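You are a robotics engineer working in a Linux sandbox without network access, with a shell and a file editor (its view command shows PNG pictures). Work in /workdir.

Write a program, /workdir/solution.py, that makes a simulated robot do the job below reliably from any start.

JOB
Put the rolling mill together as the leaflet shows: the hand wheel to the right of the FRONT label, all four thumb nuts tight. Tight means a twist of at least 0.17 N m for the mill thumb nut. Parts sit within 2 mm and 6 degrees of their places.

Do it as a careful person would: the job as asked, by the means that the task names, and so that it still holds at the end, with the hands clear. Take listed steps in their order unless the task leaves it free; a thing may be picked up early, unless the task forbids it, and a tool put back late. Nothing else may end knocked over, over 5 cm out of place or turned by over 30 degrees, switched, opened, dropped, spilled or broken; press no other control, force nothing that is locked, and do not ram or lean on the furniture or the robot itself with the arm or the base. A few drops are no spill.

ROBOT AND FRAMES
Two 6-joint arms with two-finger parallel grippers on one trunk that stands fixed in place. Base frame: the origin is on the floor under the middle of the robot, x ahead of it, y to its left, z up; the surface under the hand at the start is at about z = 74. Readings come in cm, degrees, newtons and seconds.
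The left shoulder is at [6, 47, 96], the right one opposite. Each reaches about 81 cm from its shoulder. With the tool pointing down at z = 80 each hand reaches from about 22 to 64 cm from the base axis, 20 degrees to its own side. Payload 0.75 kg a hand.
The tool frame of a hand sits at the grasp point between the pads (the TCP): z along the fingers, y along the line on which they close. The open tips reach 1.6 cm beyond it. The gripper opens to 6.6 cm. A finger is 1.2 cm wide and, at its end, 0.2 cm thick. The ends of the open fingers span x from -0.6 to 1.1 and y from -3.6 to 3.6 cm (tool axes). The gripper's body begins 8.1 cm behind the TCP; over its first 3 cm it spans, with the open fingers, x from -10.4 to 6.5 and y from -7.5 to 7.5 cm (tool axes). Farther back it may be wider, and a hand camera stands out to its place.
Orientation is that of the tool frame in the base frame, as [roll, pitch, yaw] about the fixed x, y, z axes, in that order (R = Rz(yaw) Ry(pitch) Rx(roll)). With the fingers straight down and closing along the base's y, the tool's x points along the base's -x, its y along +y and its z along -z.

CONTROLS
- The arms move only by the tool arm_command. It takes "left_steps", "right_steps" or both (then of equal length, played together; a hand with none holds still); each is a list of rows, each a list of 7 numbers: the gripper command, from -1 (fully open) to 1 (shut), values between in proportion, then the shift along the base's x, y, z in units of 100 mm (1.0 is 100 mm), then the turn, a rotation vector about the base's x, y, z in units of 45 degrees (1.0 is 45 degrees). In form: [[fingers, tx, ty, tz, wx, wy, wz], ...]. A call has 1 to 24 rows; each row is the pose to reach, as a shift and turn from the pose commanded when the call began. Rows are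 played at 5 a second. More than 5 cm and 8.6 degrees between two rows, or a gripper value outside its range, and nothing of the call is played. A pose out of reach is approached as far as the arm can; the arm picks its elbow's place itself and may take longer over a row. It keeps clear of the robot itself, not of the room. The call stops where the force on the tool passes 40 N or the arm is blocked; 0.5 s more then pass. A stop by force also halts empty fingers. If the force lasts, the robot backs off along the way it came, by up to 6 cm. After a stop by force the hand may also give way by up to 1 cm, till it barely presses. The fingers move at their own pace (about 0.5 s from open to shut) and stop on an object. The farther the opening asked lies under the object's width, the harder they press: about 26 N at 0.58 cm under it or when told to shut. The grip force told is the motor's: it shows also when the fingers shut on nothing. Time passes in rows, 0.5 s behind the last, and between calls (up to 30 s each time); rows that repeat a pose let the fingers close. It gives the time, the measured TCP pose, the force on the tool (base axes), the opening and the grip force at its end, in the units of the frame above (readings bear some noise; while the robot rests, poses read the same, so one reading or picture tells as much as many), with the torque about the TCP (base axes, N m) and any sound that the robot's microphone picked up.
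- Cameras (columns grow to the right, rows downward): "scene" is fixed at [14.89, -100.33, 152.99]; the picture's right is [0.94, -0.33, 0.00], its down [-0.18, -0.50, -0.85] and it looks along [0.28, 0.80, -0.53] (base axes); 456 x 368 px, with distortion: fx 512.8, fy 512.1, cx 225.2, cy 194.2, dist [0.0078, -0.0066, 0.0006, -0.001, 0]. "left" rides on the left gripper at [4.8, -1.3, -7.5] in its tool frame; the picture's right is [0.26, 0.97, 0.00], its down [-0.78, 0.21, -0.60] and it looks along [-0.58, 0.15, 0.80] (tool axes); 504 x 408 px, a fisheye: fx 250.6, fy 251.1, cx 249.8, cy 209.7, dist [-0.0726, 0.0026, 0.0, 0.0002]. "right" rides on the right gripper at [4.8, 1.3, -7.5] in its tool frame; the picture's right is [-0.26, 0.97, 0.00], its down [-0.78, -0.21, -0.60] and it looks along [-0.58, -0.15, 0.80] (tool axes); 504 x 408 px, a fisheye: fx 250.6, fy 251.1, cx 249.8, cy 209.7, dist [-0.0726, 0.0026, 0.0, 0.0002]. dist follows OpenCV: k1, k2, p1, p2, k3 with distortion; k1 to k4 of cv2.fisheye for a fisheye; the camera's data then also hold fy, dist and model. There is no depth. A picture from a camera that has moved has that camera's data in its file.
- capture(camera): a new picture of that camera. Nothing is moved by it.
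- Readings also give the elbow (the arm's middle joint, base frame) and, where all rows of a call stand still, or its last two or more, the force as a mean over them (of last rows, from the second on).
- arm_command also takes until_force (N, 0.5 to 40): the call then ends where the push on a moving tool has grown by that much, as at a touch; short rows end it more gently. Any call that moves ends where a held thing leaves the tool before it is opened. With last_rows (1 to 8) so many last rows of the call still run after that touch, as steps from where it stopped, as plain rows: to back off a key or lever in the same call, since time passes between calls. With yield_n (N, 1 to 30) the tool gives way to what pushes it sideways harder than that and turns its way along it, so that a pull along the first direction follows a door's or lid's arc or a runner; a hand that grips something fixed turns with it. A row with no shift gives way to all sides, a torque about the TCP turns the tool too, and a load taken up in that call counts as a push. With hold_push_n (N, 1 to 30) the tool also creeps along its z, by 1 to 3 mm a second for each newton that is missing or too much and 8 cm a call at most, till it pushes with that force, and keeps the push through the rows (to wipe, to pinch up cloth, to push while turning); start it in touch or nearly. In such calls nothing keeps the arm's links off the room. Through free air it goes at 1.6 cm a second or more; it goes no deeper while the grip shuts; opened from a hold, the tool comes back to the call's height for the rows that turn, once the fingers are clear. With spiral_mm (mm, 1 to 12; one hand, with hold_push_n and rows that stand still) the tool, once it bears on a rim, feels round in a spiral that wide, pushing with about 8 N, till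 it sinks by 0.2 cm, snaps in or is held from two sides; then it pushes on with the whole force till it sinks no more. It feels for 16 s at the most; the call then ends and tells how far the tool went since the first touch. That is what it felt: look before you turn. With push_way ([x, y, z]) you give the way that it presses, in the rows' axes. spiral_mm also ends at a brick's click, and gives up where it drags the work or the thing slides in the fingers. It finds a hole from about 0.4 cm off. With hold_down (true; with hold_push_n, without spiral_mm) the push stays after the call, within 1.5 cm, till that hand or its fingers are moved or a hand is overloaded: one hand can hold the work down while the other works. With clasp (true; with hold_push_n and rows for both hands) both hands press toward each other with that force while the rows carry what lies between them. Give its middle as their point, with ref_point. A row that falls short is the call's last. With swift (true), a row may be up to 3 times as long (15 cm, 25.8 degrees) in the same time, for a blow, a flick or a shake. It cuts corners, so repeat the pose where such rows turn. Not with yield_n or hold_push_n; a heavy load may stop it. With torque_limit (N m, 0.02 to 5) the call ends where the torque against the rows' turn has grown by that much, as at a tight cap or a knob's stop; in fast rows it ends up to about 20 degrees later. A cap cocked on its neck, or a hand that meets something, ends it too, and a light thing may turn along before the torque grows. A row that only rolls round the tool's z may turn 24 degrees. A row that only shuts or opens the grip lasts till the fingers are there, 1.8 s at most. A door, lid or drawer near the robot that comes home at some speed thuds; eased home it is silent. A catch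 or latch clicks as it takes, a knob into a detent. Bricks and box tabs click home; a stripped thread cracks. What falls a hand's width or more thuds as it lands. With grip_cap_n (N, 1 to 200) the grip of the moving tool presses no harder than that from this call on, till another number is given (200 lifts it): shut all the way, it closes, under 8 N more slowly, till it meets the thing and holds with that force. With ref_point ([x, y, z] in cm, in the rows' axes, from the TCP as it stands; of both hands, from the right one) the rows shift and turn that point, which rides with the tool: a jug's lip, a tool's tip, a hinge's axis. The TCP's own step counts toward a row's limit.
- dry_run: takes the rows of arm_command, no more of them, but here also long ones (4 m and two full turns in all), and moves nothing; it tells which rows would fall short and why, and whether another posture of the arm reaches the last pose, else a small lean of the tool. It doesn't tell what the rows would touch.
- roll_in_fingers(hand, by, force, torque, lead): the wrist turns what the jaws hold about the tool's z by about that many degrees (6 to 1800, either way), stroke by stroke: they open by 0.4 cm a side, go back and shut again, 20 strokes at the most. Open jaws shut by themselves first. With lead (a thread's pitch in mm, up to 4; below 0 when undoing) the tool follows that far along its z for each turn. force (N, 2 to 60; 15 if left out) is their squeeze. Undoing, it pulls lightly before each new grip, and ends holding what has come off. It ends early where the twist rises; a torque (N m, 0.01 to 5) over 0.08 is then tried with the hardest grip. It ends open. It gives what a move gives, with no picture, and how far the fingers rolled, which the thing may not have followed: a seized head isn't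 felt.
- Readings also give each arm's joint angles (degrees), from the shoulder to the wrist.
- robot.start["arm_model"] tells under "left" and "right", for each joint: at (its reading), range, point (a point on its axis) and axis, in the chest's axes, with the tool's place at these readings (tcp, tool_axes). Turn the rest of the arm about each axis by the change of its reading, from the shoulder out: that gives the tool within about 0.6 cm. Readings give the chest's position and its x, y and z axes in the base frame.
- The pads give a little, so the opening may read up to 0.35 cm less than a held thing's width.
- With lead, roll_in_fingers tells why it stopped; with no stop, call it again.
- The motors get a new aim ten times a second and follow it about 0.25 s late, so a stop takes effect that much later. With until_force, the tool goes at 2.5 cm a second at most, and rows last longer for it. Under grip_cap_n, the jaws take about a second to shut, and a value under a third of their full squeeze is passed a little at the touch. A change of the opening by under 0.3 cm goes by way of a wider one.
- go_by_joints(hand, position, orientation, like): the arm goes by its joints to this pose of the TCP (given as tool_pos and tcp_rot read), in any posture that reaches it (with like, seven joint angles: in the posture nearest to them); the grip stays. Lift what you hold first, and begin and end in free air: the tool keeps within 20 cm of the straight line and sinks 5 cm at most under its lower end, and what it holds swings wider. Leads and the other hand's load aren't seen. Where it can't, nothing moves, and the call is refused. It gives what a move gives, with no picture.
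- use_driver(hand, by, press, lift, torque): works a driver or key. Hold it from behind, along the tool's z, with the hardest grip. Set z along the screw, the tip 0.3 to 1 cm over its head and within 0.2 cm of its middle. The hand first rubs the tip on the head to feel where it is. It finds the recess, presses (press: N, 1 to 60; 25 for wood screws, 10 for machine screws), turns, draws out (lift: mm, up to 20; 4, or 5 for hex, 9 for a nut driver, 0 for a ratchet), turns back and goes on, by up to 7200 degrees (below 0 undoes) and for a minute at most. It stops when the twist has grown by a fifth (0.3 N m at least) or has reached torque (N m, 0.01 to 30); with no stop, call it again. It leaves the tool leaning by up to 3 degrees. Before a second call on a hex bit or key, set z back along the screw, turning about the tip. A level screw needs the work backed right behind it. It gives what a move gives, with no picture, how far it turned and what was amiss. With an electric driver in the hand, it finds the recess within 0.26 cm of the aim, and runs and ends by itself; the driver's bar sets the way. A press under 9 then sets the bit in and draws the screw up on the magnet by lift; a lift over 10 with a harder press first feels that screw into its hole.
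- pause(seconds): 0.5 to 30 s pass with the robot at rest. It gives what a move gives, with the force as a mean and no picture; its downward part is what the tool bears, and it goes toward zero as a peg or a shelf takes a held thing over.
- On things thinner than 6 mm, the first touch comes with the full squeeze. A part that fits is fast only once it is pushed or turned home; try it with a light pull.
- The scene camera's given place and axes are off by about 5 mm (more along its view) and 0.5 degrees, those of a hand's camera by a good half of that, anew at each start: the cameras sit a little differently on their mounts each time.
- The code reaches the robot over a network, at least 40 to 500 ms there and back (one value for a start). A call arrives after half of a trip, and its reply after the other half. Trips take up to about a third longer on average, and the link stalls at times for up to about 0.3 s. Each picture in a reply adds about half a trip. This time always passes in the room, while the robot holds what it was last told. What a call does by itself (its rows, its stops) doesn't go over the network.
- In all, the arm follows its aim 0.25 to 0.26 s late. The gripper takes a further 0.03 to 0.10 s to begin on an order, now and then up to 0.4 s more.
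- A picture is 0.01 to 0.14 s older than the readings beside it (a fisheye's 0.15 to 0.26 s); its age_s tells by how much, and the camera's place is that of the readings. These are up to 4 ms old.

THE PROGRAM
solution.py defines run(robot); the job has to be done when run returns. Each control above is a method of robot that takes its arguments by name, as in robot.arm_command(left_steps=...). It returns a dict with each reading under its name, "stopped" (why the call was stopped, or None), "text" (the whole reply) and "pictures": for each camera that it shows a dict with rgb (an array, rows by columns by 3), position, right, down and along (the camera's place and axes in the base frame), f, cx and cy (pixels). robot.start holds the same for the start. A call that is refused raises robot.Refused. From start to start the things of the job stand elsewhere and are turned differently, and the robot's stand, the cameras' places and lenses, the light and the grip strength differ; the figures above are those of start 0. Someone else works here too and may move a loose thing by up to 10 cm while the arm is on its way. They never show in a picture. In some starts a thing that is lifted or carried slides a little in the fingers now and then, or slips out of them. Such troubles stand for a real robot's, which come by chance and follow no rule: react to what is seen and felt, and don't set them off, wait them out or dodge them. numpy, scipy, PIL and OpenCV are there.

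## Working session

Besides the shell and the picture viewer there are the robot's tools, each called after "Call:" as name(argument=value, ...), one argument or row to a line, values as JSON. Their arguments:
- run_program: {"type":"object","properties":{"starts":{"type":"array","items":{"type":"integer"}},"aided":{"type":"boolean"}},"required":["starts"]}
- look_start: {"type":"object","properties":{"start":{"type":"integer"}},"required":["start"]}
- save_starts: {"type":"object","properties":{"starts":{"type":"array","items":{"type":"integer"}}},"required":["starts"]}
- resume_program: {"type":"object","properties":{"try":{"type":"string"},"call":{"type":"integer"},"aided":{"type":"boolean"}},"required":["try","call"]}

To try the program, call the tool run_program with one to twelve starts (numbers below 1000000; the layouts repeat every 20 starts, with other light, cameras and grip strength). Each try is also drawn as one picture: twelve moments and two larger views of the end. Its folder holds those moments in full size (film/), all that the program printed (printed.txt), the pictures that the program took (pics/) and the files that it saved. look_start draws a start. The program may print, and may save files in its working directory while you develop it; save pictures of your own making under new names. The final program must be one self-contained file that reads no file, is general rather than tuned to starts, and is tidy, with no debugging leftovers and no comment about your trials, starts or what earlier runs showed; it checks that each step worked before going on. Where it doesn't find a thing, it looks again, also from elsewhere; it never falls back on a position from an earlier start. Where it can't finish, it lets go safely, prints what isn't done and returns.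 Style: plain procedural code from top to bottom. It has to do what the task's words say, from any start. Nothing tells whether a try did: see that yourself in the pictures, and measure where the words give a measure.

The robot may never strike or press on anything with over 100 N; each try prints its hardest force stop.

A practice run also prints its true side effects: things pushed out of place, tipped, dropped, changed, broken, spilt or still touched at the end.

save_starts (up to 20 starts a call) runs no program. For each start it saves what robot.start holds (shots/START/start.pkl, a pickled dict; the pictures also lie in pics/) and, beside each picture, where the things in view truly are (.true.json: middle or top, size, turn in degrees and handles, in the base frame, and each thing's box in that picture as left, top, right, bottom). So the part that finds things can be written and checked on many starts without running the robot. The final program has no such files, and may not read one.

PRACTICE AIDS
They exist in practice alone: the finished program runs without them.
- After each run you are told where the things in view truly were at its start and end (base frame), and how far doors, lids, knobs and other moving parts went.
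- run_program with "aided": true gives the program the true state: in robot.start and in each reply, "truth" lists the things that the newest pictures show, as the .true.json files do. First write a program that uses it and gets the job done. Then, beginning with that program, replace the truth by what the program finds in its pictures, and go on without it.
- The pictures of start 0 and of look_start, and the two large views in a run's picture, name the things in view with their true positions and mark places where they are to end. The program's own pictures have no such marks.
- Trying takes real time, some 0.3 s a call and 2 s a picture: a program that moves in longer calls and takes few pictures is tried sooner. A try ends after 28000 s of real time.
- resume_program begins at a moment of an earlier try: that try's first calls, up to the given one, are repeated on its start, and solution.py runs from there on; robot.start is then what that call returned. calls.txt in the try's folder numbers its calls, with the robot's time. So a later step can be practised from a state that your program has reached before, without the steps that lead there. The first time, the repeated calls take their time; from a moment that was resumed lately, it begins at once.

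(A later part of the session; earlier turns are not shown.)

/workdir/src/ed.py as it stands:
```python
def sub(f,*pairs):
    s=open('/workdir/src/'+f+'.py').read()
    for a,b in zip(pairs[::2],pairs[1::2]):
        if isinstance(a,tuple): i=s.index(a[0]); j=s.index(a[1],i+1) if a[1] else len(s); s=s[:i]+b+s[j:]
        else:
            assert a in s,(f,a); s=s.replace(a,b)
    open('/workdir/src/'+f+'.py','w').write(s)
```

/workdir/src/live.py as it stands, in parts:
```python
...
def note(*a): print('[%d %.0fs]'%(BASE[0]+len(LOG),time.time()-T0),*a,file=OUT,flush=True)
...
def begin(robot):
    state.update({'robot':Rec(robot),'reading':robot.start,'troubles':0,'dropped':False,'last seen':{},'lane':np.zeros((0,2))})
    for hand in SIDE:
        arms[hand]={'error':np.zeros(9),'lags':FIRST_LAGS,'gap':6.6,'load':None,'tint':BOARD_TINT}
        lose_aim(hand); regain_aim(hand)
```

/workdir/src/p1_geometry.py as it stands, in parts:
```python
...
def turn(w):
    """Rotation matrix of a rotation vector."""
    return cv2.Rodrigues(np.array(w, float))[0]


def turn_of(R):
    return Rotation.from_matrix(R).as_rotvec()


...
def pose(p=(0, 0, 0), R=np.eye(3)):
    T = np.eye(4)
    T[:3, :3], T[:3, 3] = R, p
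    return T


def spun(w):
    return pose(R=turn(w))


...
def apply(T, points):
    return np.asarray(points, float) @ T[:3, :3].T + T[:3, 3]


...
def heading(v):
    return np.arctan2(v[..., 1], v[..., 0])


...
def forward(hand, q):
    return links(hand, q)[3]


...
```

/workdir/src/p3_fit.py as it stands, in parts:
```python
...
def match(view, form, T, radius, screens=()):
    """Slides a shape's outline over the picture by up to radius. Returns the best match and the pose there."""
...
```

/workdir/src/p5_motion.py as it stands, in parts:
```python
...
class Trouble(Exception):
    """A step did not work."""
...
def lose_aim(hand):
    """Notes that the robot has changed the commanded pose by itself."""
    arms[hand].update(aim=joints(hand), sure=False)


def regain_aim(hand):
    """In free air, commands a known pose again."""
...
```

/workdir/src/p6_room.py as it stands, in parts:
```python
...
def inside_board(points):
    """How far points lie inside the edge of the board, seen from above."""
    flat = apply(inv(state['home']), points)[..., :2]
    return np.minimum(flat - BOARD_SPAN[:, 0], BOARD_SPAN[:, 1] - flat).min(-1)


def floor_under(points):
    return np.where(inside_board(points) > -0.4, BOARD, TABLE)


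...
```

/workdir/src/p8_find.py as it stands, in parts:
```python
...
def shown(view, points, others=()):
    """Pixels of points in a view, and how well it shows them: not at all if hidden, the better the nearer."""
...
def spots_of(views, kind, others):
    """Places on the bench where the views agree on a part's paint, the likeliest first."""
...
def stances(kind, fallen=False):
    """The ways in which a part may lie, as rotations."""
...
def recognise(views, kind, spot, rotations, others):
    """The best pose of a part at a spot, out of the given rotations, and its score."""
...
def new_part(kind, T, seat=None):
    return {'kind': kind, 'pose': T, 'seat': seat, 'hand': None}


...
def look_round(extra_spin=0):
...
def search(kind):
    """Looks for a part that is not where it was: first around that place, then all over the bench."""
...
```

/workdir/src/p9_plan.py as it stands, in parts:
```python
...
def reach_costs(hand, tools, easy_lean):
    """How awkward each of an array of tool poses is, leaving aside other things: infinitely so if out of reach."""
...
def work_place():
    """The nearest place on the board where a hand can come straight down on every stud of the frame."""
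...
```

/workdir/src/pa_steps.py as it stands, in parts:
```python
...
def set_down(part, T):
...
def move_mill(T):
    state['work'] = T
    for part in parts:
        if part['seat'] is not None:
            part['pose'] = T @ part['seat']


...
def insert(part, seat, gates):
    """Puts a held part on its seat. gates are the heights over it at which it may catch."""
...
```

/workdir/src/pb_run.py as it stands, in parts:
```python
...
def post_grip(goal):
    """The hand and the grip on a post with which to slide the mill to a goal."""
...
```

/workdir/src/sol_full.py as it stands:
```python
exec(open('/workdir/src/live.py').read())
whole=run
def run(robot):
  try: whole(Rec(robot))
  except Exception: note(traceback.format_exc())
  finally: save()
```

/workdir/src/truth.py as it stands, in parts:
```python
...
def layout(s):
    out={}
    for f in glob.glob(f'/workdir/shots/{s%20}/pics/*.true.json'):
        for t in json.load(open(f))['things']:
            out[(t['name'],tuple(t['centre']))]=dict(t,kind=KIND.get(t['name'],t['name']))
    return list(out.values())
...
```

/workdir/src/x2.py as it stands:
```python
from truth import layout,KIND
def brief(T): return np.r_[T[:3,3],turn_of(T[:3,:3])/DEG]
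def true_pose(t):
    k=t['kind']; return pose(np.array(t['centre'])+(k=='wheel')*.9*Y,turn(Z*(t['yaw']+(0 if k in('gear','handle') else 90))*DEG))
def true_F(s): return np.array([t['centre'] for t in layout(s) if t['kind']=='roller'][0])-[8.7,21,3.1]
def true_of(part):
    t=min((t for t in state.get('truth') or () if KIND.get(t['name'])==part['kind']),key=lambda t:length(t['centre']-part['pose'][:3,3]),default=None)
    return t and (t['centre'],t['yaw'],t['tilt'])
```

```bash
cd /workdir && ./lg 23 44 100 290 | grep -v find
```

```text
[105 160s] held .58 [.01 .01 -.01 .39 -.02 -0.] 2.3
[108 164s] down [.02 .03 .2 .2 .03 .07]
[110 166s] post 12.074398725954746 left [-5.15 4.2 4.73 166.3 0. 68.88] 45.0000000000573 [array([55., 37., 102., -76., 38., -66.]), array([62., 28., 120., -85., 40., -48.])]
[112 170s] mill .50 391 [-.59 -.01 -.03 -.1 .68 -.74]
[116 176s] shove [-.61 .11] [-.47 .39 -.11] [18.3, -15.5, -12.1] 1.79
[117 179s] shove [-.47 -.12] [-.32 .26 -.21] [17.2, -14.5, -11.6] 1.79
[118 182s] shove [-.34 -.18] [-.04 .15 -.44] [17.5, -13.0, -12.4] 1.79
[119 184s] shove [-.02 -.19] [.17 .04 -.88] [14.9, -12.2, -11.2] 1.79
[122 188s] !! arm_command ["left hand out of reach, approached as far as the arm can: row 3 (row 3: the arm would meet the robot's body; short by 1.0 cm and .0 degrees)"]
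[124 190s] mill .50 361 [.13 -0. -.03 .06 .86 .68]
[124 190s] mill .50 362 [-.02 0. -0. -0. .08 .01]
[124 190s] SHOVED [41.45 11.9 74.77 .06 .94 .43] [41.32 11.7 74.8 0. 0. -.25]
[124 190s] CHECKPOINT 1 cpu 22 clock 215.8
[124 190s] plan bronze [30.35 32.12 75.6 .7 -.44 43.22] cost .5 left seat lean 4 6 2.45 3
[127 196s] pick .57 [30.17 32.23 75.82 3.17 1.02 43.89] [-.05 .2 .22 2.76 .44 .67]
[137 212s] held .61 [0. .03 -.09 1.04 .76 .13] 2.42
[139 216s] held .48 [-.02 .03 .04 -1.17 -.83 -.34] 2.42
[139 216s] mill .60 275 [.46 -.1 .09 .04 -.63 1.15]
[139 216s] line [-.76 .24 7.6] [2.57 1.02 -1.39]
[141 218s] held .46 [-0. -0. -0. .24 -.13 .26] 2.42
[141 218s] mill .60 268 [.02 0. .04 -.06 -.05 -.06]
[141 218s] line [-.25 .18 7.39] [.95 .95 0.]
[143 219s] held .50 [-0. -0. -.01 .22 -.29 -.06] 2.42
[143 219s] mill .59 278 [-.01 .01 -.01 0. -.1 -.01]
[143 219s] line [-.11 .12 7.4] [.44 .58 .13]
[145 221s] held .51 [.01 -.02 .01 1.04 .32 .35] 2.42
[145 221s] mill .59 277 [-.01 -0. -.02 0. .07 .03]
[145 221s] line [.11 -.35 8.02] [-1.27 -.03 -.79]
[147 224s] lower 7.40 [-.01 .03 6.88] [9.5, -9.5, -.7] 2.42
[152 234s] line [.22 -.42 7.58]
[153 235s] lower 6.60 [.29 -.49 7.05] [10.4, -10.3, 3.8] 2.42
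[154 243s] feel [-.05 .11 6.92] [3.2, -4.6, -.6] 2.42
[154 243s] RETRY
[156 246s] held .60 [.02 0. -.02 -1.92 -1.76 -.54] 2.42
[156 246s] mill .58 285 [.02 0. 0. .02 .02 .05]
[156 246s] line [.48 -.53 8.32] [.94 -2.42 .34]
[158 248s] held .54 [-0. -.01 -.02 -.07 -.9 -.15] 2.42
[158 248s] mill .58 283 [0. .01 .02 -0. -.01 -.08]
[158 248s] line [.27 -.25 7.52] [-.16 -1.27 .24]
[159 251s] lower 7.40 [-.02 .08 6.12] [-8.5, 8.8, -.2] 2.42
[164 259s] line [.26 -.3 7.47]
[165 260s] lower 6.60 [.31 -.34 7.12] [8.4, -8.8, 4.1] 2.38
[166 267s] feel [-.19 .21 7.07] [-3.5, 4.1, -1.6] 2.38
[166 267s] RETRY
[168 271s] held .57 [0. 0. -0. -.16 -.66 .33] 2.38
[168 271s] mill .58 285 [.02 -.01 0. -0. -.09 .02]
[168 271s] line [.49 -.51 8.61] [-.62 -1.41 -.26]
[170 273s] held .52 [-0. -0. -.01 .15 -.17 -.04] 2.38
[170 273s] mill .58 280 [-.03 .01 -.01 .01 .08 .03]
[170 273s] line [.28 -.3 8.17] [-.81 -.76 0.]
[172 276s] held .61 [-.01 0. -.01 -.04 -.43 -.01] 2.38
[172 277s] mill .60 278 [-.01 .05 .01 .15 .05 -.04]
[172 277s] line [-.03 .07 6.6] [.85 .37 -.04]
[174 280s] held .57 [.01 -0. -0. -.05 .06 -.04] 2.38
[174 280s] mill .56 291 [0. -.06 -.05 -.09 -.01 .06]
[174 280s] line [.39 -.39 7.63] [-.04 -.4 -.1]
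[176 282s] lower 7.40 [.13 -.17 7.27] [11.6, -11.6, -1.3] 2.38
[181 290s] line [.4 -.47 7.86]
[182 291s] lower 6.60 [.4 -.51 7.2] [9.7, -10.6, 4.4] 2.38
[183 299s] feel [-.15 .13 7.1] [-6.1, 5.5, -1.0] 2.38
[183 299s] RETRY
[185 302s] held .58 [0. -.01 -0. -.1 -.66 -.01] 2.38
[185 302s] mill .56 283 [.02 0. .02 -.06 .02 .04]
[185 302s] line [.6 -.71 8.56] [-1.11 -1.81 .15]
[187 304s] held .57 [0. -0. -.01 .01 -.05 -0.] 2.38
[187 304s] mill .57 282 [0. -.01 -.01 .02 .01 -.11]
[187 304s] line [.44 -.43 8.44] [-.89 -.89 .14]
[189 306s] held .56 [0. 0. -0. .03 -.1 .02] 2.38
[189 306s] mill .58 282 [-.01 -0. -.01 -.03 .02 -.01]
[189 306s] line [.41 -.4 8.44] [-.88 -.91 .05]
[191 308s] held .57 [-0. -0. -0. -.01 -.13 -.01] 2.38
[191 308s] mill .58 282 [-.01 -0. 0. .02 .06 .03]
[191 308s] line [.4 -.4 8.45] [-.89 -1.1 .03]
[193 312s] lower 7.40 [.46 -.38 7.19] [12.0, -12.8, .0] 2.38
[198 320s] line [.38 -.41 7.33]
[199 322s] lower 6.60 [.46 -.47 7.2] [10.2, -10.6, 5.8] 2.38
[200 333s] feel [-.22 .22 7.13] [-3.5, 2.6, -1.5] 2.38
[200 333s] RETRY
[202 335s] held .59 [-.01 -0. .02 -.08 -.6 .09] 2.38
[202 335s] mill .56 287 [-.01 .02 -0. .06 -.07 -.08]
[202 335s] line [.57 -.61 8.17] [-.97 -1.44 -.07]
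[204 337s] held .60 [.01 0. -.01 .01 -.13 -.1] 2.38
[204 337s] mill .56 282 [-.01 .02 .04 .01 .05 .06]
[204 337s] line [.26 -.4 8.18] [-.53 -.65 -.21]
[206 339s] held .59 [0. -0. 0. .02 .04 0.] 2.38
[206 339s] mill .58 285 [.01 -.01 -.01 -.06 -.06 .01]
[206 339s] line [.32 -.44 8.17] [-.69 -.73 -.17]
[208 341s] held .58 [0. 0. 0. -.06 .22 -.01] 2.38
[208 341s] mill .57 286 [-.02 -0. -.01 .02 .01 .05]
[208 341s] line [.41 -.38 8.16] [-.65 -.52 -.02]
[210 343s] lower 7.40 [.49 -.5 7.93] [5.4, -4.5, .8] 2.38
[215 355s] line [.49 -.51 8.01]
[216 357s] lower 6.60 [.54 -.59 7.17] [11.6, -11.6, 3.9] 2.38
[217 369s] feel [-.14 .17 7.08] [-4.7, 4.2, -.6] 2.38
[217 369s] RETRY
[219 372s] held .59 [-0. -0. -.02 -.06 -1.48 0.] 2.38
[219 372s] mill .58 286 [-.01 .03 -.02 .06 0. .02]
[219 372s] line [.07 -.15 7.34] [.17 -1.35 .11]
[221 375s] held .60 [-0. -0. 0. -.01 .04 .09] 2.38
[221 375s] mill .51 297 [.03 -.02 .02 -.13 -.31 -.44]
[221 375s] line [.62 -.56 7.21] [-.44 -.16 .32]
[223 379s] held .58 [-0. 0. 0. -.02 -.17 .01] 2.38
[223 379s] mill .54 294 [.01 .01 .01 .04 0. .21]
[223 379s] line [.38 -.38 7.21] [-.37 -.44 -.31]
[225 381s] held .51 [.01 -0. -.01 -.05 0. .06] 2.38
[225 381s] mill .57 291 [-.01 -.01 -0. .04 .35 .22]
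[225 381s] line [.11 -.27 7.27] [.03 -.41 -.39]
[227 384s] lower 7.40 [.39 -.31 7.6] [-4.2, 4.3, -2.3] 2.38
[232 395s] line [.45 -.58 7.25]
[233 396s] lower 6.60 [.54 -.65 7.16] [11.1, -11.4, 4.5] 2.38
[234 403s] feel [-.24 .22 7.13] [8.5, -8.5, .2] 2.38
[234 403s] RETRY
[235 405s] TROUBLE the bronze does not go in
[238 412s] down [.11 -.06 .1 -.14 -.07 .1]
[240 417s] plan bronze [30.29 32.26 75.82 3.17 1.02 43.89] cost .3 left seat lean 6 5 2.45 3
[242 418s] pick .62 [30.33 32.18 75.83 2.89 1.38 44.31] [-.03 -.08 .02 -.12 .44 .4]
[252 437s] held .67 [-.05 .02 -.1 -.49 .46 -.14] 2.42
[254 442s] held .52 [-.01 .01 .03 -.37 -.74 .22] 2.38
[254 442s] mill .60 273 [-.03 .03 .01 .03 -.07 -.14]
[254 442s] line [-.29 .23 7.53] [2.26 .65 -.37]
[255 444s] lower 7.40 [-.07 .06 6.96] [11.0, -13.3, -1.2] 2.38
[260 452s] line [.35 -.32 7.44]
[261 454s] lower 6.60 [.42 -.47 7.14] [10.7, -9.3, 3.9] 2.38
[262 466s] feel [-.13 .15 7.03] [10.6, -11.1, 1.3] 2.38
[262 466s] RETRY
[264 469s] held .55 [0. -0. -.01 -.16 -.41 -.3] 2.38
[264 469s] mill .61 280 [.04 -.05 0. -.11 -.07 .06]
[264 469s] line [.29 -.62 8.21] [-.59 -.92 0.]
[266 472s] held .54 [0. -0. -.01 .08 -.17 0.] 2.38
[266 472s] mill .60 276 [-.01 .02 .01 .04 -.03 -.05]
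[266 472s] line [.11 -.37 7.94] [-.47 -.37 -.05]
[268 474s] held .53 [0. -0. -.01 .14 .04 .09] 2.38
[268 474s] mill .61 275 [-.04 -.01 -.02 -.03 .03 -.05]
[268 474s] line [.28 -.23 7.96] [-.58 -.27 -.08]
[269 475s] lower 7.40 [.34 -.26 7.76] [7.4, -6.7, -.4] 2.38
[274 483s] line [.31 -.38 7.2]
[275 485s] lower 6.60 [.33 -.42 7.19] [9.9, -9.1, 5.2] 2.38
[276 493s] feel [-.01 .12 7.03] [-2.1, 2.1, -1.5] 2.38
[276 493s] RETRY
[278 495s] held .56 [-0. .01 0. -.36 -.22 -.01] 2.38
[278 495s] mill .60 283 [.01 -0. .02 .02 -.01 .14]
[278 495s] line [.25 -.76 8.12] [-.49 -1.16 -.34]
[280 497s] held .58 [-.01 .01 .01 -.25 -.25 -.08] 2.38
[280 497s] mill .60 283 [0. .01 -.01 .02 .04 -.09]
[280 497s] line [.28 -.41 7.66] [-.21 -.75 .12]
[282 500s] held .57 [-0. 0. 0. -.02 -.15 .06] 2.38
[282 500s] mill .59 283 [-.01 .02 -.01 .04 -0. .06]
[282 500s] line [.27 -.34 7.63] [-.41 -.59 .03]
[284 502s] held .57 [0. -0. -.01 .06 -.01 .06] 2.38
[284 502s] mill .60 278 [-.01 .01 -.02 -.03 -0. -.02]
[284 502s] line [.17 -.2 7.47] [-.23 -.32 -.03]
[285 503s] lower 7.40 [.13 -.15 7.49] [3.9, -3.3, -.7] 2.38
[290 510s] line [.3 -.34 7.25]
```

```bash
cd /workdir && cat > solution.py <<'E'
exec(open('/workdir/src/live.py').read())
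import re
def run(robot):
  begin(robot); hand='left'
  try:
    for lean,spin in ((0,0),(0,180),(45,0),(45,90)):
      for y,z in ((45,95),(30,95),(20,95),(12,95),(4,95),(12,103),(12,112),(4,108)):
        start=forward(hand,arms[hand]['aim']); rows=[]; xs=np.arange(34,10,-1.0)
        for x in xs:
            R=turn(Y*(180-lean)*DEG)@turn(Z*spin*DEG*.7); T=pose(np.array([x,y,z])+HAND*R[:,2],R)
            rows.append([-1,*(T-start)[:3,3]/10,*turn_of(T[:3,:3]@start[:3,:3].T)/(45*DEG)])
        r=robot.dry_run(left_steps=np.array(rows).tolist())
        m=re.search(r'rows? (\d+)',r['text'])
        note(lean,spin,y,z,m and xs[int(m.group(1))-1],r['text'][:200] if y==12 and z==95 else re.findall(r'row \d+: ([a-z \']*)',r['text'])[:1])
  except Exception: note(traceback.format_exc())
E
```

```text
(no output)
```

Call:
run_program(
  starts=[20],
  aided=true,
)

```text
start 20: the program ran to its end; ended at 6 s after 34 calls; force stops 0; side effects: none; picture: runs/024_start20/film.png
truly, at the start (base frame, cm): bronze bearing block middle [35.1, 28.9, 75.6], turned -172.0 degrees; bronze bearing block middle [51.6, 34.9, 74.8], turned 74.0 degrees; hand wheel roller middle [55.4, 23.1, 77.9], turned -90.0 degrees; double bearing block middle [40.4, 28.2, 76.3], turned 121.0 degrees; double bearing block middle [59.8, 36.6, 75.5], turned -94.0 degrees; plain roller middle [62.7, 24.0, 77.9], turned -90.0 degrees; blue bearing cap middle [47.0, 15.2, 76.0], turned 28.0 degrees; blue bearing cap middle [72.6, 27.3, 75.2], turned -128.0 degrees; mill yoke middle [65.5, -18.4, 76.5], turned 170.0 degrees; adjusting gear middle [42.8, -15.4, 75.8], turned -89.0 degrees; adjusting gear middle [51.8, -28.1, 75.6], turned 18.0 degrees; gap handle middle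 [32.9, -4.1, 76.4], turned 97.0 degrees; mill thumb nut middle [40.1, 20.6, 75.5], turned 104.0 degrees; mill thumb nut middle [40.0, 3.2, 75.5], turned -90.0 degrees; mill thumb nut middle [40.1, -1.7, 75.5], turned -130.0 degrees; mill thumb nut middle [40.0, -8.4, 75.5], turned -90.0 degrees
truly, at the end (base frame, cm): bronze bearing block middle [35.1, 28.9, 75.6], turned -172.0 degrees; bronze bearing block middle [51.6, 34.9, 74.8], turned 74.0 degrees; hand wheel roller middle [55.4, 23.1, 77.9], turned -90.0 degrees; double bearing block middle [40.4, 28.2, 76.3], turned 121.0 degrees; double bearing block middle [59.8, 36.6, 75.5], turned -94.0 degrees; plain roller middle [62.7, 24.0, 77.9], turned -90.0 degrees; blue bearing cap middle [47.0, 15.2, 76.0], turned 28.0 degrees; blue bearing cap middle [72.6, 27.3, 75.2], turned -128.0 degrees; mill yoke middle [65.5, -18.4, 76.5], turned 170.0 degrees; adjusting gear middle [42.8, -15.4, 75.8], turned -89.0 degrees; adjusting gear middle [51.8, -28.1, 75.6], turned 18.0 degrees; gap handle middle [32.9, -4.1, 76.4], turned 97.0 degrees; mill thumb nut middle [40.1, 20.6, 75.5], turned 104.0 degrees; mill thumb nut middle [40.0, 3.2, 75.5], turned -90.0 degrees; mill thumb nut middle [40.1, -1.7, 75.5], turned -130.0 degrees; mill thumb nut middle [40.0, -8.4, 75.5], turned -90.0 degrees
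```

```bash
cd /workdir && cat runs/024*/out.txt
```

```text
[2 1s] 0 0 45 95 24.0 ["the arm would meet the robot's body"]
[2 1s] 0 0 30 95 24.0 ["the arm would meet the robot's body"]
[2 1s] 0 0 20 95 24.0 ["the arm would meet the robot's body"]
[2 2s] 0 0 12 95 24.0 left hand would fall short: row 11, 12, 13, 14, 15, 16, 17, 18, 19, 20, 21, 22, 23, 24 (row 11: the arm would meet the robot's body; short by 0.4 cm and 0.0 degrees; no clear posture reaches the last 
[2 2s] 0 0 4 95 24.0 ["the arm would meet the robot's body"]
[2 2s] 0 0 12 103 18.0 ["the arm would meet the robot's body"]
[2 2s] 0 0 12 112 None []
[2 2s] 0 0 4 108 None []
[2 3s] 0 180 45 95 24.0 ["the arm would meet the robot's body"]
[2 3s] 0 180 30 95 24.0 ["the arm would meet the robot's body"]
[2 3s] 0 180 20 95 24.0 ["the arm would meet the robot's body"]
[2 3s] 0 180 12 95 24.0 left hand would fall short: row 11, 12, 13, 14, 15, 16, 17, 18, 19, 20, 21, 22, 23, 24 (row 11: the arm would meet the robot's body; short by 1.0 cm and 0.0 degrees; no clear posture reaches the last 
[2 4s] 0 180 4 95 24.0 ["the arm would meet the robot's body"]
[2 4s] 0 180 12 103 21.0 ["the arm would meet the robot's body"]
[2 4s] 0 180 12 112 None []
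[2 4s] 0 180 4 108 None []
[2 4s] 45 0 45 95 34.0 ["the arm can't take that pose from this posture"]
[2 4s] 45 0 30 95 13.0 ["the arm would meet the robot's body"]
[2 5s] 45 0 20 95 13.0 ["the arm would meet the robot's body"]
[2 5s] 45 0 12 95 13.0 left hand would fall short: row 22, 23, 24 (row 22: the arm would meet the robot's body; short by 1.1 cm and 0.0 degrees; no clear posture reaches the last pose from here; it does with the tool turned
[2 5s] 45 0 4 95 13.0 ["the arm would meet the robot's body"]
[2 5s] 45 0 12 103 None []
[2 5s] 45 0 12 112 None []
[2 5s] 45 0 4 108 None []
[2 5s] 45 90 45 95 15.0 ["the arm would meet the robot's body"]
[2 6s] 45 90 30 95 15.0 ["the arm would meet the robot's body"]
[2 6s] 45 90 20 95 15.0 ["the arm would meet the robot's body"]
[2 6s] 45 90 12 95 15.0 left hand would fall short: row 20, 21, 22, 23, 24 (row 20: the arm would meet the robot's body; short by 0.8 cm and 0.0 degrees; no clear posture reaches the last pose from here)
[2 6s] 45 90 4 95 15.0 ["the arm would meet the robot's body"]
[2 6s] 45 90 12 103 None []
[2 7s] 45 90 12 112 None []
[2 7s] 45 90 4 108 None []
```

```bash
cd /workdir && cp src/sol_full.py solution.py && python - <<'E'
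import sys; sys.path.insert(0,'src')
from ed import sub
sub('p5_motion',"""        if state['reading']['stopped']:
            lose_aim(hand)
""","""        if state['reading']['stopped'] or 'out of reach' in state['reading']['text']:
            lose_aim(hand)
""","""    arm = arms[hand]
    back, ahead = arm['lags']
""","""    arm = arms[hand]
    if free:
        regain_aim(hand)
    back, ahead = arm['lags']
""","""    if free:
        surprise =""","""    if free and arm['sure']:
        surprise =""")
sub('p6_room',"""def floor_under(points):
    return np.where(inside_board(points) > -0.4, BOARD, TABLE)
""",'''def floor_under(points):
    """The height of the robot's stand, the board or the table."""
    return np.where(points[..., 0] < STAND_FRONT, STAND, np.where(inside_board(points) > -0.4, BOARD, TABLE))
''')
sub('p2c_parts',"TABLE, BOARD = 74.0, 74.8\n","TABLE, BOARD, STAND, STAND_FRONT = 74.0, 74.8, 86.5, 18.0\n")
sub('p9_plan',"+ HOUSINGS)\n","+ HOUSINGS\n                         + [HOUSINGS[0][::2] + rise * Z for rise in (4, 7, 10)])\n")
sub('pb_run',"""            costs = costs + reach_costs(hand, T @ grips, 60) + np.where(room > 0.4, 0, np.inf)
""","""            costs = costs + np.where(room > 0.4, 0, np.inf)
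            costs = costs + np.maximum(*(reach_costs(hand, T @ grips @ pose(-back * Z), 60) for back in (0, 5)))
""","""        regain_aim(hand)
        if arm['load']:""","""        lose_aim(hand)
        if arm['load']:""")
E
cat > src/t18.py <<'E'
from t9 import *
import dev
dev.brief=brief; dev.note=print
for s in (0,2,4,11):
    for h in SIDE: arms[h]=dict(error=np.zeros(9))
    state['home']=pose(true_F(s)); parts[:]=[new_part('frame',state['home'],pose()),new_part('board',state['home'])]+[new_part(t['kind'],true_pose(t)) for t in layout(s) if t['kind'] in ROLLERS]
    move_mill(state['home']); W=work_place(); print(s,W[:2,3]); post_grip(W); del parts[2:]
    for k,seats,_ in STEPS: parts.append(new_part(k,W,seats[0]))
    move_mill(W); post_grip(state['home'])
E
cd src; export OMP_NUM_THREADS=1 OPENBLAS_NUM_THREADS=1; python t18.py
```

```text
0 [40. 10.]
post 12.397482964251555 left [ -4.52   4.2    5.31   0.   140.     0.  ] 40.0000000000683 [array([ 52.,  45.,  79., -52.,  40.,  88.]), array([ 63.,  27., 116., -70.,  37., 121.])]
post 15.185694796128313 left [ -4.52   4.2    5.31   0.   140.     0.  ] 40.0000000000683 [array([ 63.,  27., 116., -70.,  37., 121.]), array([ 52.,  45.,  79., -52.,  40.,  88.])]
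2 [45. 15.]
post 12.212059948184638 left [ -5.15   4.2    4.73 166.3    0.    68.88] 45.0000000000573 [array([ 45.,  45.,  84., -67.,  33., -83.]), array([ 54.,  27., 122., -91.,  35., -45.])]
post 15.094463441166148 left [ -5.15   4.2    4.73 166.3    0.    68.88] 45.0000000000573 [array([ 54.,  27., 122., -91.,  35., -45.]), array([ 45.,  45.,  84., -67.,  33., -83.])]
4 [42. 12.]
post 12.436002915109476 left [ -4.52   4.2    5.31   0.   140.     0.  ] 40.0000000000683 [array([ 53.,  35., 100., -64.,  35., 104.]), array([ 58.,  26., 118., -74.,  35., 121.])]
post 13.895977917190066 left [ -4.52   4.2    5.31   0.   140.     0.  ] 40.0000000000683 [array([ 58.,  26., 118., -74.,  35., 121.]), array([ 53.,  35., 100., -64.,  35., 104.])]
11 [38.  8.]
post 12.458107122789013 left [ -4.52   4.2    5.31   0.   140.     0.  ] 40.0000000000683 [array([ 57.,  41.,  88., -56.,  40.,  98.]), array([ 67.,  28., 114., -67.,  40., 121.])]
post 14.528326778810662 left [ -4.52   4.2    5.31   0.   140.     0.  ] 40.0000000000683 [array([ 67.,  28., 114., -67.,  40., 121.]), array([ 57.,  41.,  88., -56.,  40.,  98.])]
```

```bash
cd /workdir && python - <<'E'
import sys; sys.path.insert(0,'src')
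from ed import sub
sub('p8_find',("def find_frame(views):","    for view in sorted(views, key=lambda v: -shown(v, apply(mill"),'''def spot_frame(views):
    """The pose of the frame, but for a half turn."""
    tries = [recognise([view], 'frame', spot, stances('frame'), ()) for spot in spots_of(views, 'frame', [])[:2]
             for view in sorted(views, key=lambda v: -np.count_nonzero(shown(v, SHAPES['frame']['cloud'] + spot)[1]))[:3]]
    score, T = max(tries, key=lambda t: t[0], default=(0, None))
    note('spot frame', round(score, 2))  # dev
    if score < 0.25:
        raise Trouble('the frame was not found')
    return pose((*T[:2, 3], BOARD), turn(Z * heading(T[:, 0])))


def facing(T, way):
    """A pose or its half turn, whichever has its x nearer to a direction."""
    return T if T[:3, 0] @ way > 0 else T @ spun(np.pi * Z)


def find_frame(views):
    """Finds the frame, and with its help the errors of the arms."""
    mill, sightings = spot_frame(views), []
''',"    note('frame', round(score, 2), len","    note('frame', len","    mill = mill if mill[0, 0] > 0 else mill @ spun(np.pi * Z)\n","    mill = facing(mill, X)\n")
sub('pa_steps',"""    if found['score'] < 0.25:
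        raise Trouble('the mill""","""    state['astray'] = found['score'] < 0.25
    if state['astray']:
        raise Trouble('the mill""")
sub('pb_run',"""            set_down(arm['load'], arm['load']['taken'])
""","""            set_down(arm['load'], arm['load']['taken'])
    if state['astray']:
        move_mill(facing(spot_frame(look_round(-20)), state['work'][:3, 0]))
        state['astray'] = False
""",'"""Brings both hands into free air, empty."""','"""Brings both hands into free air, empty, and finds the mill if it has gone astray."""',
"'last seen': {},\n                  'lane'","'astray': False,\n                  'last seen': {}, 'lane'")
E
```

```text
(no output)
```

Call:
run_program(
  starts=[20,44,51,43],
  aided=true,
)

```text
start 20: the program ran to its end; ended at 854 s after 617 calls; force stops 0; side effects: mill frame was pushed out of place; picture: runs/025_start20/film.png
truly, at the start (base frame, cm): bronze bearing block middle [35.1, 28.9, 75.6], turned -172.0 degrees; bronze bearing block middle [51.6, 34.9, 74.8], turned 74.0 degrees; hand wheel roller middle [55.4, 23.1, 77.9], turned -90.0 degrees; double bearing block middle [40.4, 28.2, 76.3], turned 121.0 degrees; double bearing block middle [59.8, 36.6, 75.5], turned -94.0 degrees; plain roller middle [62.7, 24.0, 77.9], turned -90.0 degrees; blue bearing cap middle [47.0, 15.2, 76.0], turned 28.0 degrees; blue bearing cap middle [72.6, 27.3, 75.2], turned -128.0 degrees; mill yoke middle [65.5, -18.4, 76.5], turned 170.0 degrees; adjusting gear middle [42.8, -15.4, 75.8], turned -89.0 degrees; adjusting gear middle [51.8, -28.1, 75.6], turned 18.0 degrees; gap handle middle [32.9, -4.1, 76.4], turned 97.0 degrees; mill thumb nut middle [40.1, 20.6, 75.5], turned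 104.0 degrees; mill thumb nut middle [40.0, 3.2, 75.5], turned -90.0 degrees; mill thumb nut middle [40.1, -1.7, 75.5], turned -130.0 degrees; mill thumb nut middle [40.0, -8.4, 75.5], turned -90.0 degrees
truly, at the end (base frame, cm): bronze bearing block middle [40.2, 5.7, 79.0], turned 92.0 degrees; hand wheel roller middle [40.0, 9.0, 79.7], turned -87.0 degrees; double bearing block middle [40.2, 5.7, 81.3], turned 92.0 degrees; double bearing block middle [39.8, 14.2, 81.3], turned -88.0 degrees; plain roller middle [40.0, 9.8, 82.8], turned -88.0 degrees; blue bearing cap middle [40.2, 5.7, 84.1], turned 92.0 degrees; blue bearing cap middle [39.8, 14.2, 84.1], turned -88.0 degrees; mill yoke middle [40.0, 10.0, 86.7], turned -87.0 degrees; adjusting gear middle [42.7, -15.4, 75.8], turned -89.0 degrees; adjusting gear middle [51.3, -36.1, 75.0], turned 10.0 degrees; gap handle middle [32.9, -4.1, 76.4], turned 97.0 degrees; mill thumb nut middle [55.0, -0.9, 75.5], turned 15.0 degrees; mill thumb nut middle [35.8, 5.6, 87.5], turned -133.0 degrees; mill thumb nut middle [35.5, 14.0, 87.5], turned -108.0 degrees; mill thumb nut middle [44.1, 14.3, 87.5], turned -90.0 degrees; mill frame middle [40.0, 10.0, 81.1], turned -88.0 degrees
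Trying again, because a nut was missed.
Trying again, because a nut was missed.
Trying again, because a nut was missed.
Trying again, because a nut was missed.
Trying again, because a nut was missed.
Trying again, because a nut was missed.
Not done: tightening a nut, tightening a nut, tightening a nut, tightening a nut, mounting a gear, mounting a gear, mounting a handle, putting the mill back.

start 44: the program ran to its end; ended at 1133 s after 705 calls; force stops 0; side effects: mill frame was pushed out of place; picture: runs/025_start44/film.png
truly, at the start (base frame, cm): bronze bearing block middle [30.1, 32.3, 75.6], turned 133.0 degrees; bronze bearing block middle [63.0, 33.2, 75.2], turned 178.0 degrees; hand wheel roller middle [50.4, 28.1, 77.9], turned -90.0 degrees; double bearing block middle [56.1, 39.7, 75.9], turned -73.0 degrees; double bearing block middle [26.9, 25.7, 75.5], turned 3.0 degrees; plain roller middle [57.7, 29.0, 77.9], turned -90.0 degrees; blue bearing cap middle [54.5, -3.4, 76.0], turned -120.0 degrees; blue bearing cap middle [30.2, 39.6, 75.6], turned -61.0 degrees; mill yoke middle [47.8, -22.4, 76.3], turned -79.0 degrees; adjusting gear middle [29.5, 10.9, 75.7], turned -85.0 degrees; adjusting gear middle [27.6, -3.8, 75.4], turned 66.0 degrees; gap handle middle [34.1, -17.4, 77.2], turned 53.0 degrees; mill thumb nut middle [34.9, 16.8, 75.5], turned -148.0 degrees; mill thumb nut middle [35.0, 8.2, 75.5], turned -90.0 degrees; mill thumb nut middle [35.0, 2.4, 75.5], turned -90.0 degrees; mill thumb nut middle [35.0, -3.4, 75.5], turned -90.0 degrees
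truly, at the end (base frame, cm): hand wheel roller middle [41.8, 11.1, 79.7], turned -88.0 degrees; double bearing block middle [41.9, 7.9, 81.3], turned 92.0 degrees; plain roller middle [41.8, 12.1, 82.8], turned -88.0 degrees; blue bearing cap middle [41.9, 7.9, 84.1], turned -88.0 degrees; mill yoke middle [41.8, 12.1, 86.7], turned -88.0 degrees; adjusting gear middle [29.5, 10.9, 75.7], turned -85.0 degrees; adjusting gear middle [27.5, -3.8, 75.4], turned 66.0 degrees; gap handle middle [34.1, -17.4, 77.2], turned 53.0 degrees; mill thumb nut middle [35.2, 24.8, 75.5], turned -112.0 degrees; mill thumb nut middle [42.8, 24.8, 75.5], turned 2.0 degrees; mill thumb nut middle [39.4, -7.9, 75.5], turned -121.0 degrees; mill thumb nut middle [35.0, -3.4, 75.5], turned -90.0 degrees; mill frame middle [41.7, 12.1, 81.1], turned -88.0 degrees
Trying again, because the bronze slipped from the fingers.
Trying again, because the yoke slipped from the fingers.
Trying again, because a yoke was not found.
Trying again, because a yoke was not found.
Trying again, because a yoke was not found.
Trying again, because a yoke was not found.
Trying again, because a yoke was not found.
Not done: mounting a yoke, mounting a nut, mounting a nut, mounting a nut, mounting a nut, tightening a nut, tightening a nut, tightening a nut, tightening a nut, mounting a gear, mounting a gear, mounting a handle, putting the mill back.

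start 51: the program ran to its end; ended at 287 s after 141 calls; force stops 0; side effects: mill frame was pushed out of place; picture: runs/025_start51/film.png
truly, at the start (base frame, cm): bronze bearing block middle [29.1, 19.7, 75.4], turned 162.0 degrees; bronze bearing block middle [34.6, 17.0, 75.6], turned -23.0 degrees; hand wheel roller middle [50.4, 23.1, 77.9], turned -90.0 degrees; double bearing block middle [28.0, 4.3, 75.5], turned -156.0 degrees; double bearing block middle [59.2, 6.9, 76.3], turned -16.0 degrees; plain roller middle [57.7, 24.0, 77.9], turned -90.0 degrees; blue bearing cap middle [50.5, 34.8, 75.6], turned 121.0 degrees; blue bearing cap middle [35.3, 27.5, 76.0], turned -141.0 degrees; mill yoke middle [48.9, -28.2, 76.3], turned 105.0 degrees; adjusting gear middle [61.3, -15.6, 75.8], turned 88.0 degrees; adjusting gear middle [27.6, -15.4, 75.4], turned -123.0 degrees; gap handle middle [60.0, -24.4, 77.2], turned -66.0 degrees; mill thumb nut middle [36.4, 11.5, 75.5], turned 53.0 degrees; mill thumb nut middle [35.0, 3.2, 75.5], turned -90.0 degrees; mill thumb nut middle [36.2, -3.4, 75.5], turned -75.0 degrees; mill thumb nut middle [36.0, -11.8, 75.5], turned 167.0 degrees
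truly, at the end (base frame, cm): bronze bearing block middle [29.2, 19.5, 75.4], turned 165.0 degrees; bronze bearing block middle [32.4, -6.7, 75.6], turned 1.0 degrees; hand wheel roller middle [50.3, 23.1, 77.9], turned -90.0 degrees; double bearing block middle [28.0, 4.3, 75.5], turned -156.0 degrees; double bearing block middle [59.2, 6.9, 76.3], turned -16.0 degrees; plain roller middle [57.6, 24.0, 77.9], turned -90.0 degrees; blue bearing cap middle [50.5, 34.8, 75.6], turned 120.0 degrees; blue bearing cap middle [35.3, 27.5, 76.0], turned -141.0 degrees; mill yoke middle [48.9, -28.2, 76.3], turned 106.0 degrees; adjusting gear middle [61.3, -15.6, 75.8], turned 88.0 degrees; adjusting gear middle [27.6, -15.4, 75.4], turned -123.0 degrees; gap handle middle [60.0, -24.4, 77.2], turned -66.0 degrees; mill thumb nut middle [41.0, 21.5, 75.5], turned 115.0 degrees; mill thumb nut middle [42.6, -14.1, 75.5], turned -120.0 degrees; mill thumb nut middle [47.1, -9.8, 75.5], turned 45.0 degrees; mill thumb nut middle [36.0, -11.8, 75.5], turned 167.0 degrees
Trying again, because there is no way to grip the bronze.
Trying again, because there is no way to grip the bronze.
Trying again, because there is no way to grip the bronze.
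Trying again, because there is no way to grip the bronze.
Trying again, because there is no way to grip the bronze.
Trying again, because there is no way to grip the bronze.
Not done: mounting a bronze, mounting a bronze, mounting a wheel, mounting a double, mounting a double, mounting a roller, mounting a cap, mounting a cap, mounting a yoke, mounting a nut, mounting a nut, mounting a nut, mounting a nut, tightening a nut, tightening a nut, tightening a nut, tightening a nut, mounting a gear, mounting a gear, mounting a handle, putting the mill back.

start 43: the program ran to its end; ended at 2175 s after 1288 calls; force stops 40, the hardest at 40 N; side effects: mill frame was pushed out of place; picture: runs/025_start43/film.png
truly, at the start (base frame, cm): bronze bearing block middle [43.0, 37.7, 74.8], turned 54.0 degrees; bronze bearing block middle [44.9, 18.8, 75.6], turned 0.0 degrees; hand wheel roller middle [55.4, 23.1, 77.9], turned -90.0 degrees; double bearing block middle [34.6, 24.4, 76.0], turned 75.0 degrees; double bearing block middle [50.5, 41.6, 75.5], turned -24.0 degrees; plain roller middle [62.7, 24.0, 77.9], turned -90.0 degrees; blue bearing cap middle [35.4, -1.7, 76.0], turned -163.0 degrees; blue bearing cap middle [68.5, 20.4, 75.6], turned -28.0 degrees; mill yoke middle [62.9, -13.3, 77.1], turned 6.0 degrees; adjusting gear middle [33.7, -13.9, 75.5], turned -3.0 degrees; adjusting gear middle [50.2, -32.5, 75.0], turned -44.0 degrees; gap handle middle [46.8, -22.3, 77.2], turned 95.0 degrees; mill thumb nut middle [38.1, 14.1, 75.5], turned -27.0 degrees; mill thumb nut middle [39.4, 5.1, 75.5], turned -38.0 degrees; mill thumb nut middle [40.0, -2.6, 75.5], turned -90.0 degrees; mill thumb nut middle [40.0, -8.4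, 75.5], turned -90.0 degrees
truly, at the end (base frame, cm): bronze bearing block middle [47.6, -1.3, 79.0], turned 93.0 degrees; hand wheel roller middle [47.4, 1.9, 79.7], turned -87.0 degrees; double bearing block middle [47.6, -1.3, 81.3], turned 93.0 degrees; plain roller middle [47.4, 2.9, 82.8], turned -87.0 degrees; blue bearing cap middle [47.6, -1.3, 84.1], turned 93.0 degrees; mill yoke middle [47.4, 3.0, 86.7], turned 93.0 degrees; adjusting gear middle [47.7, -1.2, 87.4], turned -121.0 degrees; adjusting gear middle [47.2, 7.2, 87.4], turned -78.0 degrees; gap handle middle [47.4, 3.0, 88.8], turned 94.0 degrees; mill thumb nut middle [51.9, -1.1, 86.9], turned 61.0 degrees; mill thumb nut middle [43.3, -1.6, 86.9], turned -115.0 degrees; mill thumb nut middle [42.8, 6.8, 86.9], turned 179.0 degrees; mill thumb nut middle [51.4, 7.3, 86.9], turned -74.0 degrees
Trying again, because the roller slipped from the fingers.
Trying again, because a nut does not come tight.
Trying again, because the gear was missed.
Trying again, because the mill did not slide far enough.
Trying again, because the mill did not slide far enough.
Trying again, because the mill did not slide far enough.
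Trying again, because the mill did not slide far enough.
Trying again, because the mill did not slide far enough.
Trying again, because the mill did not slide far enough.
Not done: putting the mill back.
```

```bash
cd /workdir && cat > lg <<'E'
#!/bin/bash
# lg RUN START [from-call to-call]
f=$(ls -d /workdir/runs/$(printf %03d $1)_start$2 /workdir/runs/$(printf %03d $1)_start$2_* 2>/dev/null | head -1)/out.txt
if [ -n "$3" ]; then awk -v a=$3 -v b=${4:-99999} '{ if (match($0,/^\[[0-9]+/)) n=substr($0,2,RLENGTH-1)+0; if (n>=a && n<=b) print }' $f; else grep -E "TROUBLE|RETRY|GAVE|Error|SEATED|!!|SHOVED" $f | grep -v torque; fi | tr -s ' ' | sed 's/\[ /[/g; s/ \]/]/g; s/\([ [-]\)0\.\([0-9]\)/\1.\2/g; s/^\[\([0-9]*\) [0-9]*s\]/\1/' | cut -c1-200
E
./lg 25 43 | head -50; ./lg 25 43 1170 1215
```

```text
144 SHOVED [40.13 9.82 74.75 -.01 .38 1.65] [40.11 9.88 74.8 0. 0. 0.]
175 SEATED .60 66 [-.03 .04 -.06] [.1 .39 .18] ([40.2, 5.7, 79.0], 92.0, 0)
201 SEATED .63 68 [.02 -.02 -.07] [-.11 .8 -.1] ([40.0, 14.0, 79.0], 92.0, 0)
237 SEATED .55 154 [-.04 -.11 -.02] [1.77 -.01 -.06] ([40.1, 8.8, 79.7], -88.0, 11)
267 SEATED .58 65 [-.03 -.03 .04] [.09 -.88 -.16] ([40.2, 5.6, 81.3], 92.0, 0)
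298 SEATED .53 84 [.01 -.01 -.03] [-.06 1.06 -.1] ([40.0, 14.0, 81.3], -88.0, 0)
309 !! arm_command stopped in row 3 (left hand): the held thing left the tool; the commanded pose is now the measured one []
309 TROUBLE the roller slipped from the fingers
345 SEATED .58 122 [.01 -.05 -.07] [-.62 .77 .05] ([40.1, 9.7, 82.9], -88.0, 6)
376 SEATED .58 90 [.08 -.01 -.03] [-.29 .05 .54] ([40.2, 5.6, 84.1], 92.0, 0)
414 SEATED .46 62 [-.01 -.01 -.01] [-.32 -1.57 .06] ([40.0, 14.0, 84.1], -88.0, 0)
437 SEATED .54 317 [.07 .01 .18] [.36 -.77 .27] ([40.2, 9.9, 86.7], 92.0, 0)
456 SEATED .66 62 [0. -.07 -.16] [-.01 .17 .1] ([44.5, 5.8, 87.5], 107.0, 0)
476 SEATED .68 65 [-.05 .01 -.04] [.81 -.69 1.37] ([44.3, 14.1, 87.5], -45.0, 0)
505 SEATED .64 64 [-.05 -.15 -.05] [.47 .57 -.01] ([35.9, 5.5, 87.5], -75.0, 0)
522 RETRY
536 SEATED .75 68 [-.11 -.12 -.05] [.13 .29 1.75] ([35.7, 13.9, 87.5], -150.0, 0)
610 SEATED .68 61 [-.02 -.1 .03] [.46 .41 -.17] ([44.5, 5.8, 86.9], 58.0, 0)
741 SEATED .59 60 [-.05 -.07 .04] [2.09 1.5 .29] ([35.8, 13.9, 86.9], 177.0, 0)
795 SEATED .67 61 [.02 -.07 -.03] [2.54 -.31 .83] ([44.4, 14.1, 86.9], -76.0, 0)
952 TROUBLE a nut does not come tight
1057 SEATED .65 61 [-.03 -.15 .06] [.93 1.56 -.04] ([36.0, 5.6, 86.9], -117.0, 0)
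1081 RETRY
1096 SEATED .53 182 [.1 .05 .02] [-.26 .13 -.09] ([40.3, 5.8, 87.4], -123.0, 0)
1103 TROUBLE the gear was missed
1136 SEATED .51 180 [.07 .07 .03] [.33 -.57 -7.63] ([40.2, 14.2, 87.4], -85.0, 0)
1163 SEATED .45 174 [.02 -.04 .08] [-.51 -.06 .35] ([40.2, 10.0, 88.8], 91.0, 0)
1173 !! arm_command stopped in row 5 (left hand): the force on the tool passed its limit at 40 N (the readings are from after the stop); the commanded pose is now the mea []
1174 !! arm_command stopped in row 5 (left hand): the force on the tool passed its limit at 40 N (the readings are from after the stop); the commanded pose is now the mea []
1175 !! arm_command stopped in row 5 (left hand): the force on the tool passed its limit at 40 N (the readings are from after the stop); the commanded pose is now the mea []
1176 !! arm_command stopped in row 5 (left hand): the force on the tool passed its limit at 40 N (the readings are from after the stop); the commanded pose is now the mea []
1177 !! arm_command stopped in row 5 (left hand): the force on the tool passed its limit at 40 N (the readings are from after the stop); the commanded pose is now the mea []
1178 !! arm_command stopped in row 5 (left hand): the force on the tool passed its limit at 40 N (the readings are from after the stop); the commanded pose is now the mea []
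1179 !! arm_command stopped in row 5 (left hand): the force on the tool passed its limit at 40 N (the readings are from after the stop); the commanded pose is now the mea []
1180 !! arm_command stopped in row 5 (left hand): the force on the tool passed its limit at 40 N (the readings are from after the stop); the commanded pose is now the mea []
1181 !! arm_command stopped in row 5 (left hand): the force on the tool passed its limit at 40 N (the readings are from after the stop); the commanded pose is now the mea []
1187 SHOVED [43.51 6.08 74.72 -.35 .62 8.13] [54.11 2.88 74.8 0. 0. 0.]
1187 TROUBLE the mill did not slide far enough
1196 !! arm_command stopped in row 4 (left hand): the force on the tool passed its limit at 40 N (the readings are from after the stop); the commanded pose is now the mea []
1197 !! arm_command stopped in row 5 (left hand): the force on the tool passed its limit at 40 N (the readings are from after the stop); the commanded pose is now the mea []
1198 !! arm_command stopped in row 5 (left hand): the force on the tool passed its limit at 40 N (the readings are from after the stop); the commanded pose is now the mea []
1199 !! arm_command stopped in row 5 (left hand): the force on the tool passed its limit at 40 N (the readings are from after the stop); the commanded pose is now the mea []
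1200 !! arm_command stopped in row 4 (left hand): the force on the tool passed its limit at 40 N (the readings are from after the stop); the commanded pose is now the mea []
1201 !! arm_command stopped in row 4 (left hand): the force on the tool passed its limit at 40 N (the readings are from after the stop); the commanded pose is now the mea []
1202 !! arm_command stopped in row 5 (left hand): the force on the tool passed its limit at 40 N (the readings are from after the stop); the commanded pose is now the mea []
1208 SHOVED [44.45 5.13 74.86 -.3 .06 7.3] [54.11 2.88 74.8 0. 0. 0.]
1208 TROUBLE the mill did not slide far enough
1216 !! arm_command stopped in row 3 (left hand): the force on the tool passed its limit at 40 N (the readings are from after the stop); the commanded pose is now the mea []
1217 !! arm_command stopped in row 5 (left hand): the force on the tool passed its limit at 40 N (the readings are from after the stop); the commanded pose is now the mea []
1218 !! arm_command stopped in row 5 (left hand): the force on the tool passed its limit at 40 N (the readings are from after the stop); the commanded pose is now the mea []
1173 !! arm_command stopped in row 5 (left hand): the force on the tool passed its limit at 40 N (the readings are from after the stop); the commanded pose is now the mea []
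1173 shove [1.73 -.99] [-1.48 .2 .12] [2.3, -3.3, -.7] 1.79
1174 !! arm_command stopped in row 5 (left hand): the force on the tool passed its limit at 40 N (the readings are from after the stop); the commanded pose is now the mea []
1174 shove [3.27 -1.83] [-2.54 .74 .1] [6.0, -8.5, 1.1] 1.79
1175 !! arm_command stopped in row 5 (left hand): the force on the tool passed its limit at 40 N (the readings are from after the stop); the commanded pose is now the mea []
1175 shove [4.7 -2.29] [-2.88 1.28 -.38] [8.0, -12.2, .6] 1.83
1176 !! arm_command stopped in row 5 (left hand): the force on the tool passed its limit at 40 N (the readings are from after the stop); the commanded pose is now the mea []
1176 shove [6.46 -2.95] [-4.31 2.55 -1.88] [5.2, -6.9, -.7] 1.83
1177 !! arm_command stopped in row 5 (left hand): the force on the tool passed its limit at 40 N (the readings are from after the stop); the commanded pose is now the mea []
1177 shove [7.93 -3.18] [-4.76 2.99 -2.76] [11.4, -13.3, .3] 1.83
1178 !! arm_command stopped in row 5 (left hand): the force on the tool passed its limit at 40 N (the readings are from after the stop); the commanded pose is now the mea []
1178 shove [9.59 -3.69] [-6.05 3.66 -4.35] [7.2, -9.6, .2] 1.87
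1179 !! arm_command stopped in row 5 (left hand): the force on the tool passed its limit at 40 N (the readings are from after the stop); the commanded pose is now the mea []
1179 shove [11.16 -3.98] [-6.87 4.21 -5.48] [9.8, -13.5, .1] 1.83
1180 !! arm_command stopped in row 5 (left hand): the force on the tool passed its limit at 40 N (the readings are from after the stop); the commanded pose is now the mea []
1180 shove [10.79 -3.31] [-7.76 4.73 -6.67] [9.2, -12.4, .0] 1.83
1181 !! arm_command stopped in row 5 (left hand): the force on the tool passed its limit at 40 N (the readings are from after the stop); the commanded pose is now the mea []
1181 shove [10.49 -2.73] [-8.42 5.35 -7.48] [6.4, -10.9, -.8] 1.83
1187 mill .31 481 [-.11 .47 -.07 -.35 .53 8.09]
1187 mill .31 482 [-.01 0. -.01 0. .09 .04]
1187 SHOVED [43.51 6.08 74.72 -.35 .62 8.13] [54.11 2.88 74.8 0. 0. 0.]
1187 TROUBLE the mill did not slide far enough
1188 post 15.043948026715247 left [-5.08 4.2 4.83 169.14 0. 61.56] 40.0000000000683 [array([63., 36., 98., -58., 46., -66.]), array([53., 45., 79., -54., 40., -89.])]
1192 mill .40 523 [-.07 0. .18 -.03 -.65 -.19]
1196 !! arm_command stopped in row 4 (left hand): the force on the tool passed its limit at 40 N (the readings are from after the stop); the commanded pose is now the mea []
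1196 shove [1.98 -.54] [1.83 -.3 -1.] [1.7, -5.1, -.1] 1.79
1197 !! arm_command stopped in row 5 (left hand): the force on the tool passed its limit at 40 N (the readings are from after the stop); the commanded pose is now the mea []
1197 shove [4.09 -1.03] [3.37 -1.12 -2.05] [1.4, -4.3, -.2] 1.79
1198 !! arm_command stopped in row 5 (left hand): the force on the tool passed its limit at 40 N (the readings are from after the stop); the commanded pose is now the mea []
1198 shove [5.78 -1.35] [5.19 -2.07 -3.09] [7.5, -10.4, -.1] 1.83
1199 !! arm_command stopped in row 5 (left hand): the force on the tool passed its limit at 40 N (the readings are from after the stop); the commanded pose is now the mea []
1199 shove [7.89 -1.83] [7.32 -3.15 -4.28] [.7, -3.7, 2.8] 1.83
1200 !! arm_command stopped in row 4 (left hand): the force on the tool passed its limit at 40 N (the readings are from after the stop); the commanded pose is now the mea []
1200 shove [9.96 -2.31] [9.57 -3.96 -5.61] [2.5, -6.8, 2.4] 1.87
1201 !! arm_command stopped in row 4 (left hand): the force on the tool passed its limit at 40 N (the readings are from after the stop); the commanded pose is now the mea []
1201 shove [9.75 -2.14] [10.59 -4.52 -5.66] [4.1, -7.6, .6] 1.87
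1202 !! arm_command stopped in row 5 (left hand): the force on the tool passed its limit at 40 N (the readings are from after the stop); the commanded pose is now the mea []
1202 shove [9.43 -1.85] [11.26 -4.96 -5.63] [5.3, -9.6, -.5] 1.91
1208 mill .42 727 [-.22 .4 .06 -.3 .03 7.29]
1208 mill .42 727 [-.01 0. -0. 0. .03 .01]
1208 SHOVED [44.45 5.13 74.86 -.3 .06 7.3] [54.11 2.88 74.8 0. 0. 0.]
1208 TROUBLE the mill did not slide far enough
1209 post 15.059410254521739 left [-5.08 4.2 4.83 169.14 0. 61.56] 40.0000000000683 [array([63., 38., 96., -58., 46., -68.]), array([53., 45., 79., -54., 40., -89.])]
1212 mill .41 526 [.03 .02 .03 .01 -.11 .03]
```

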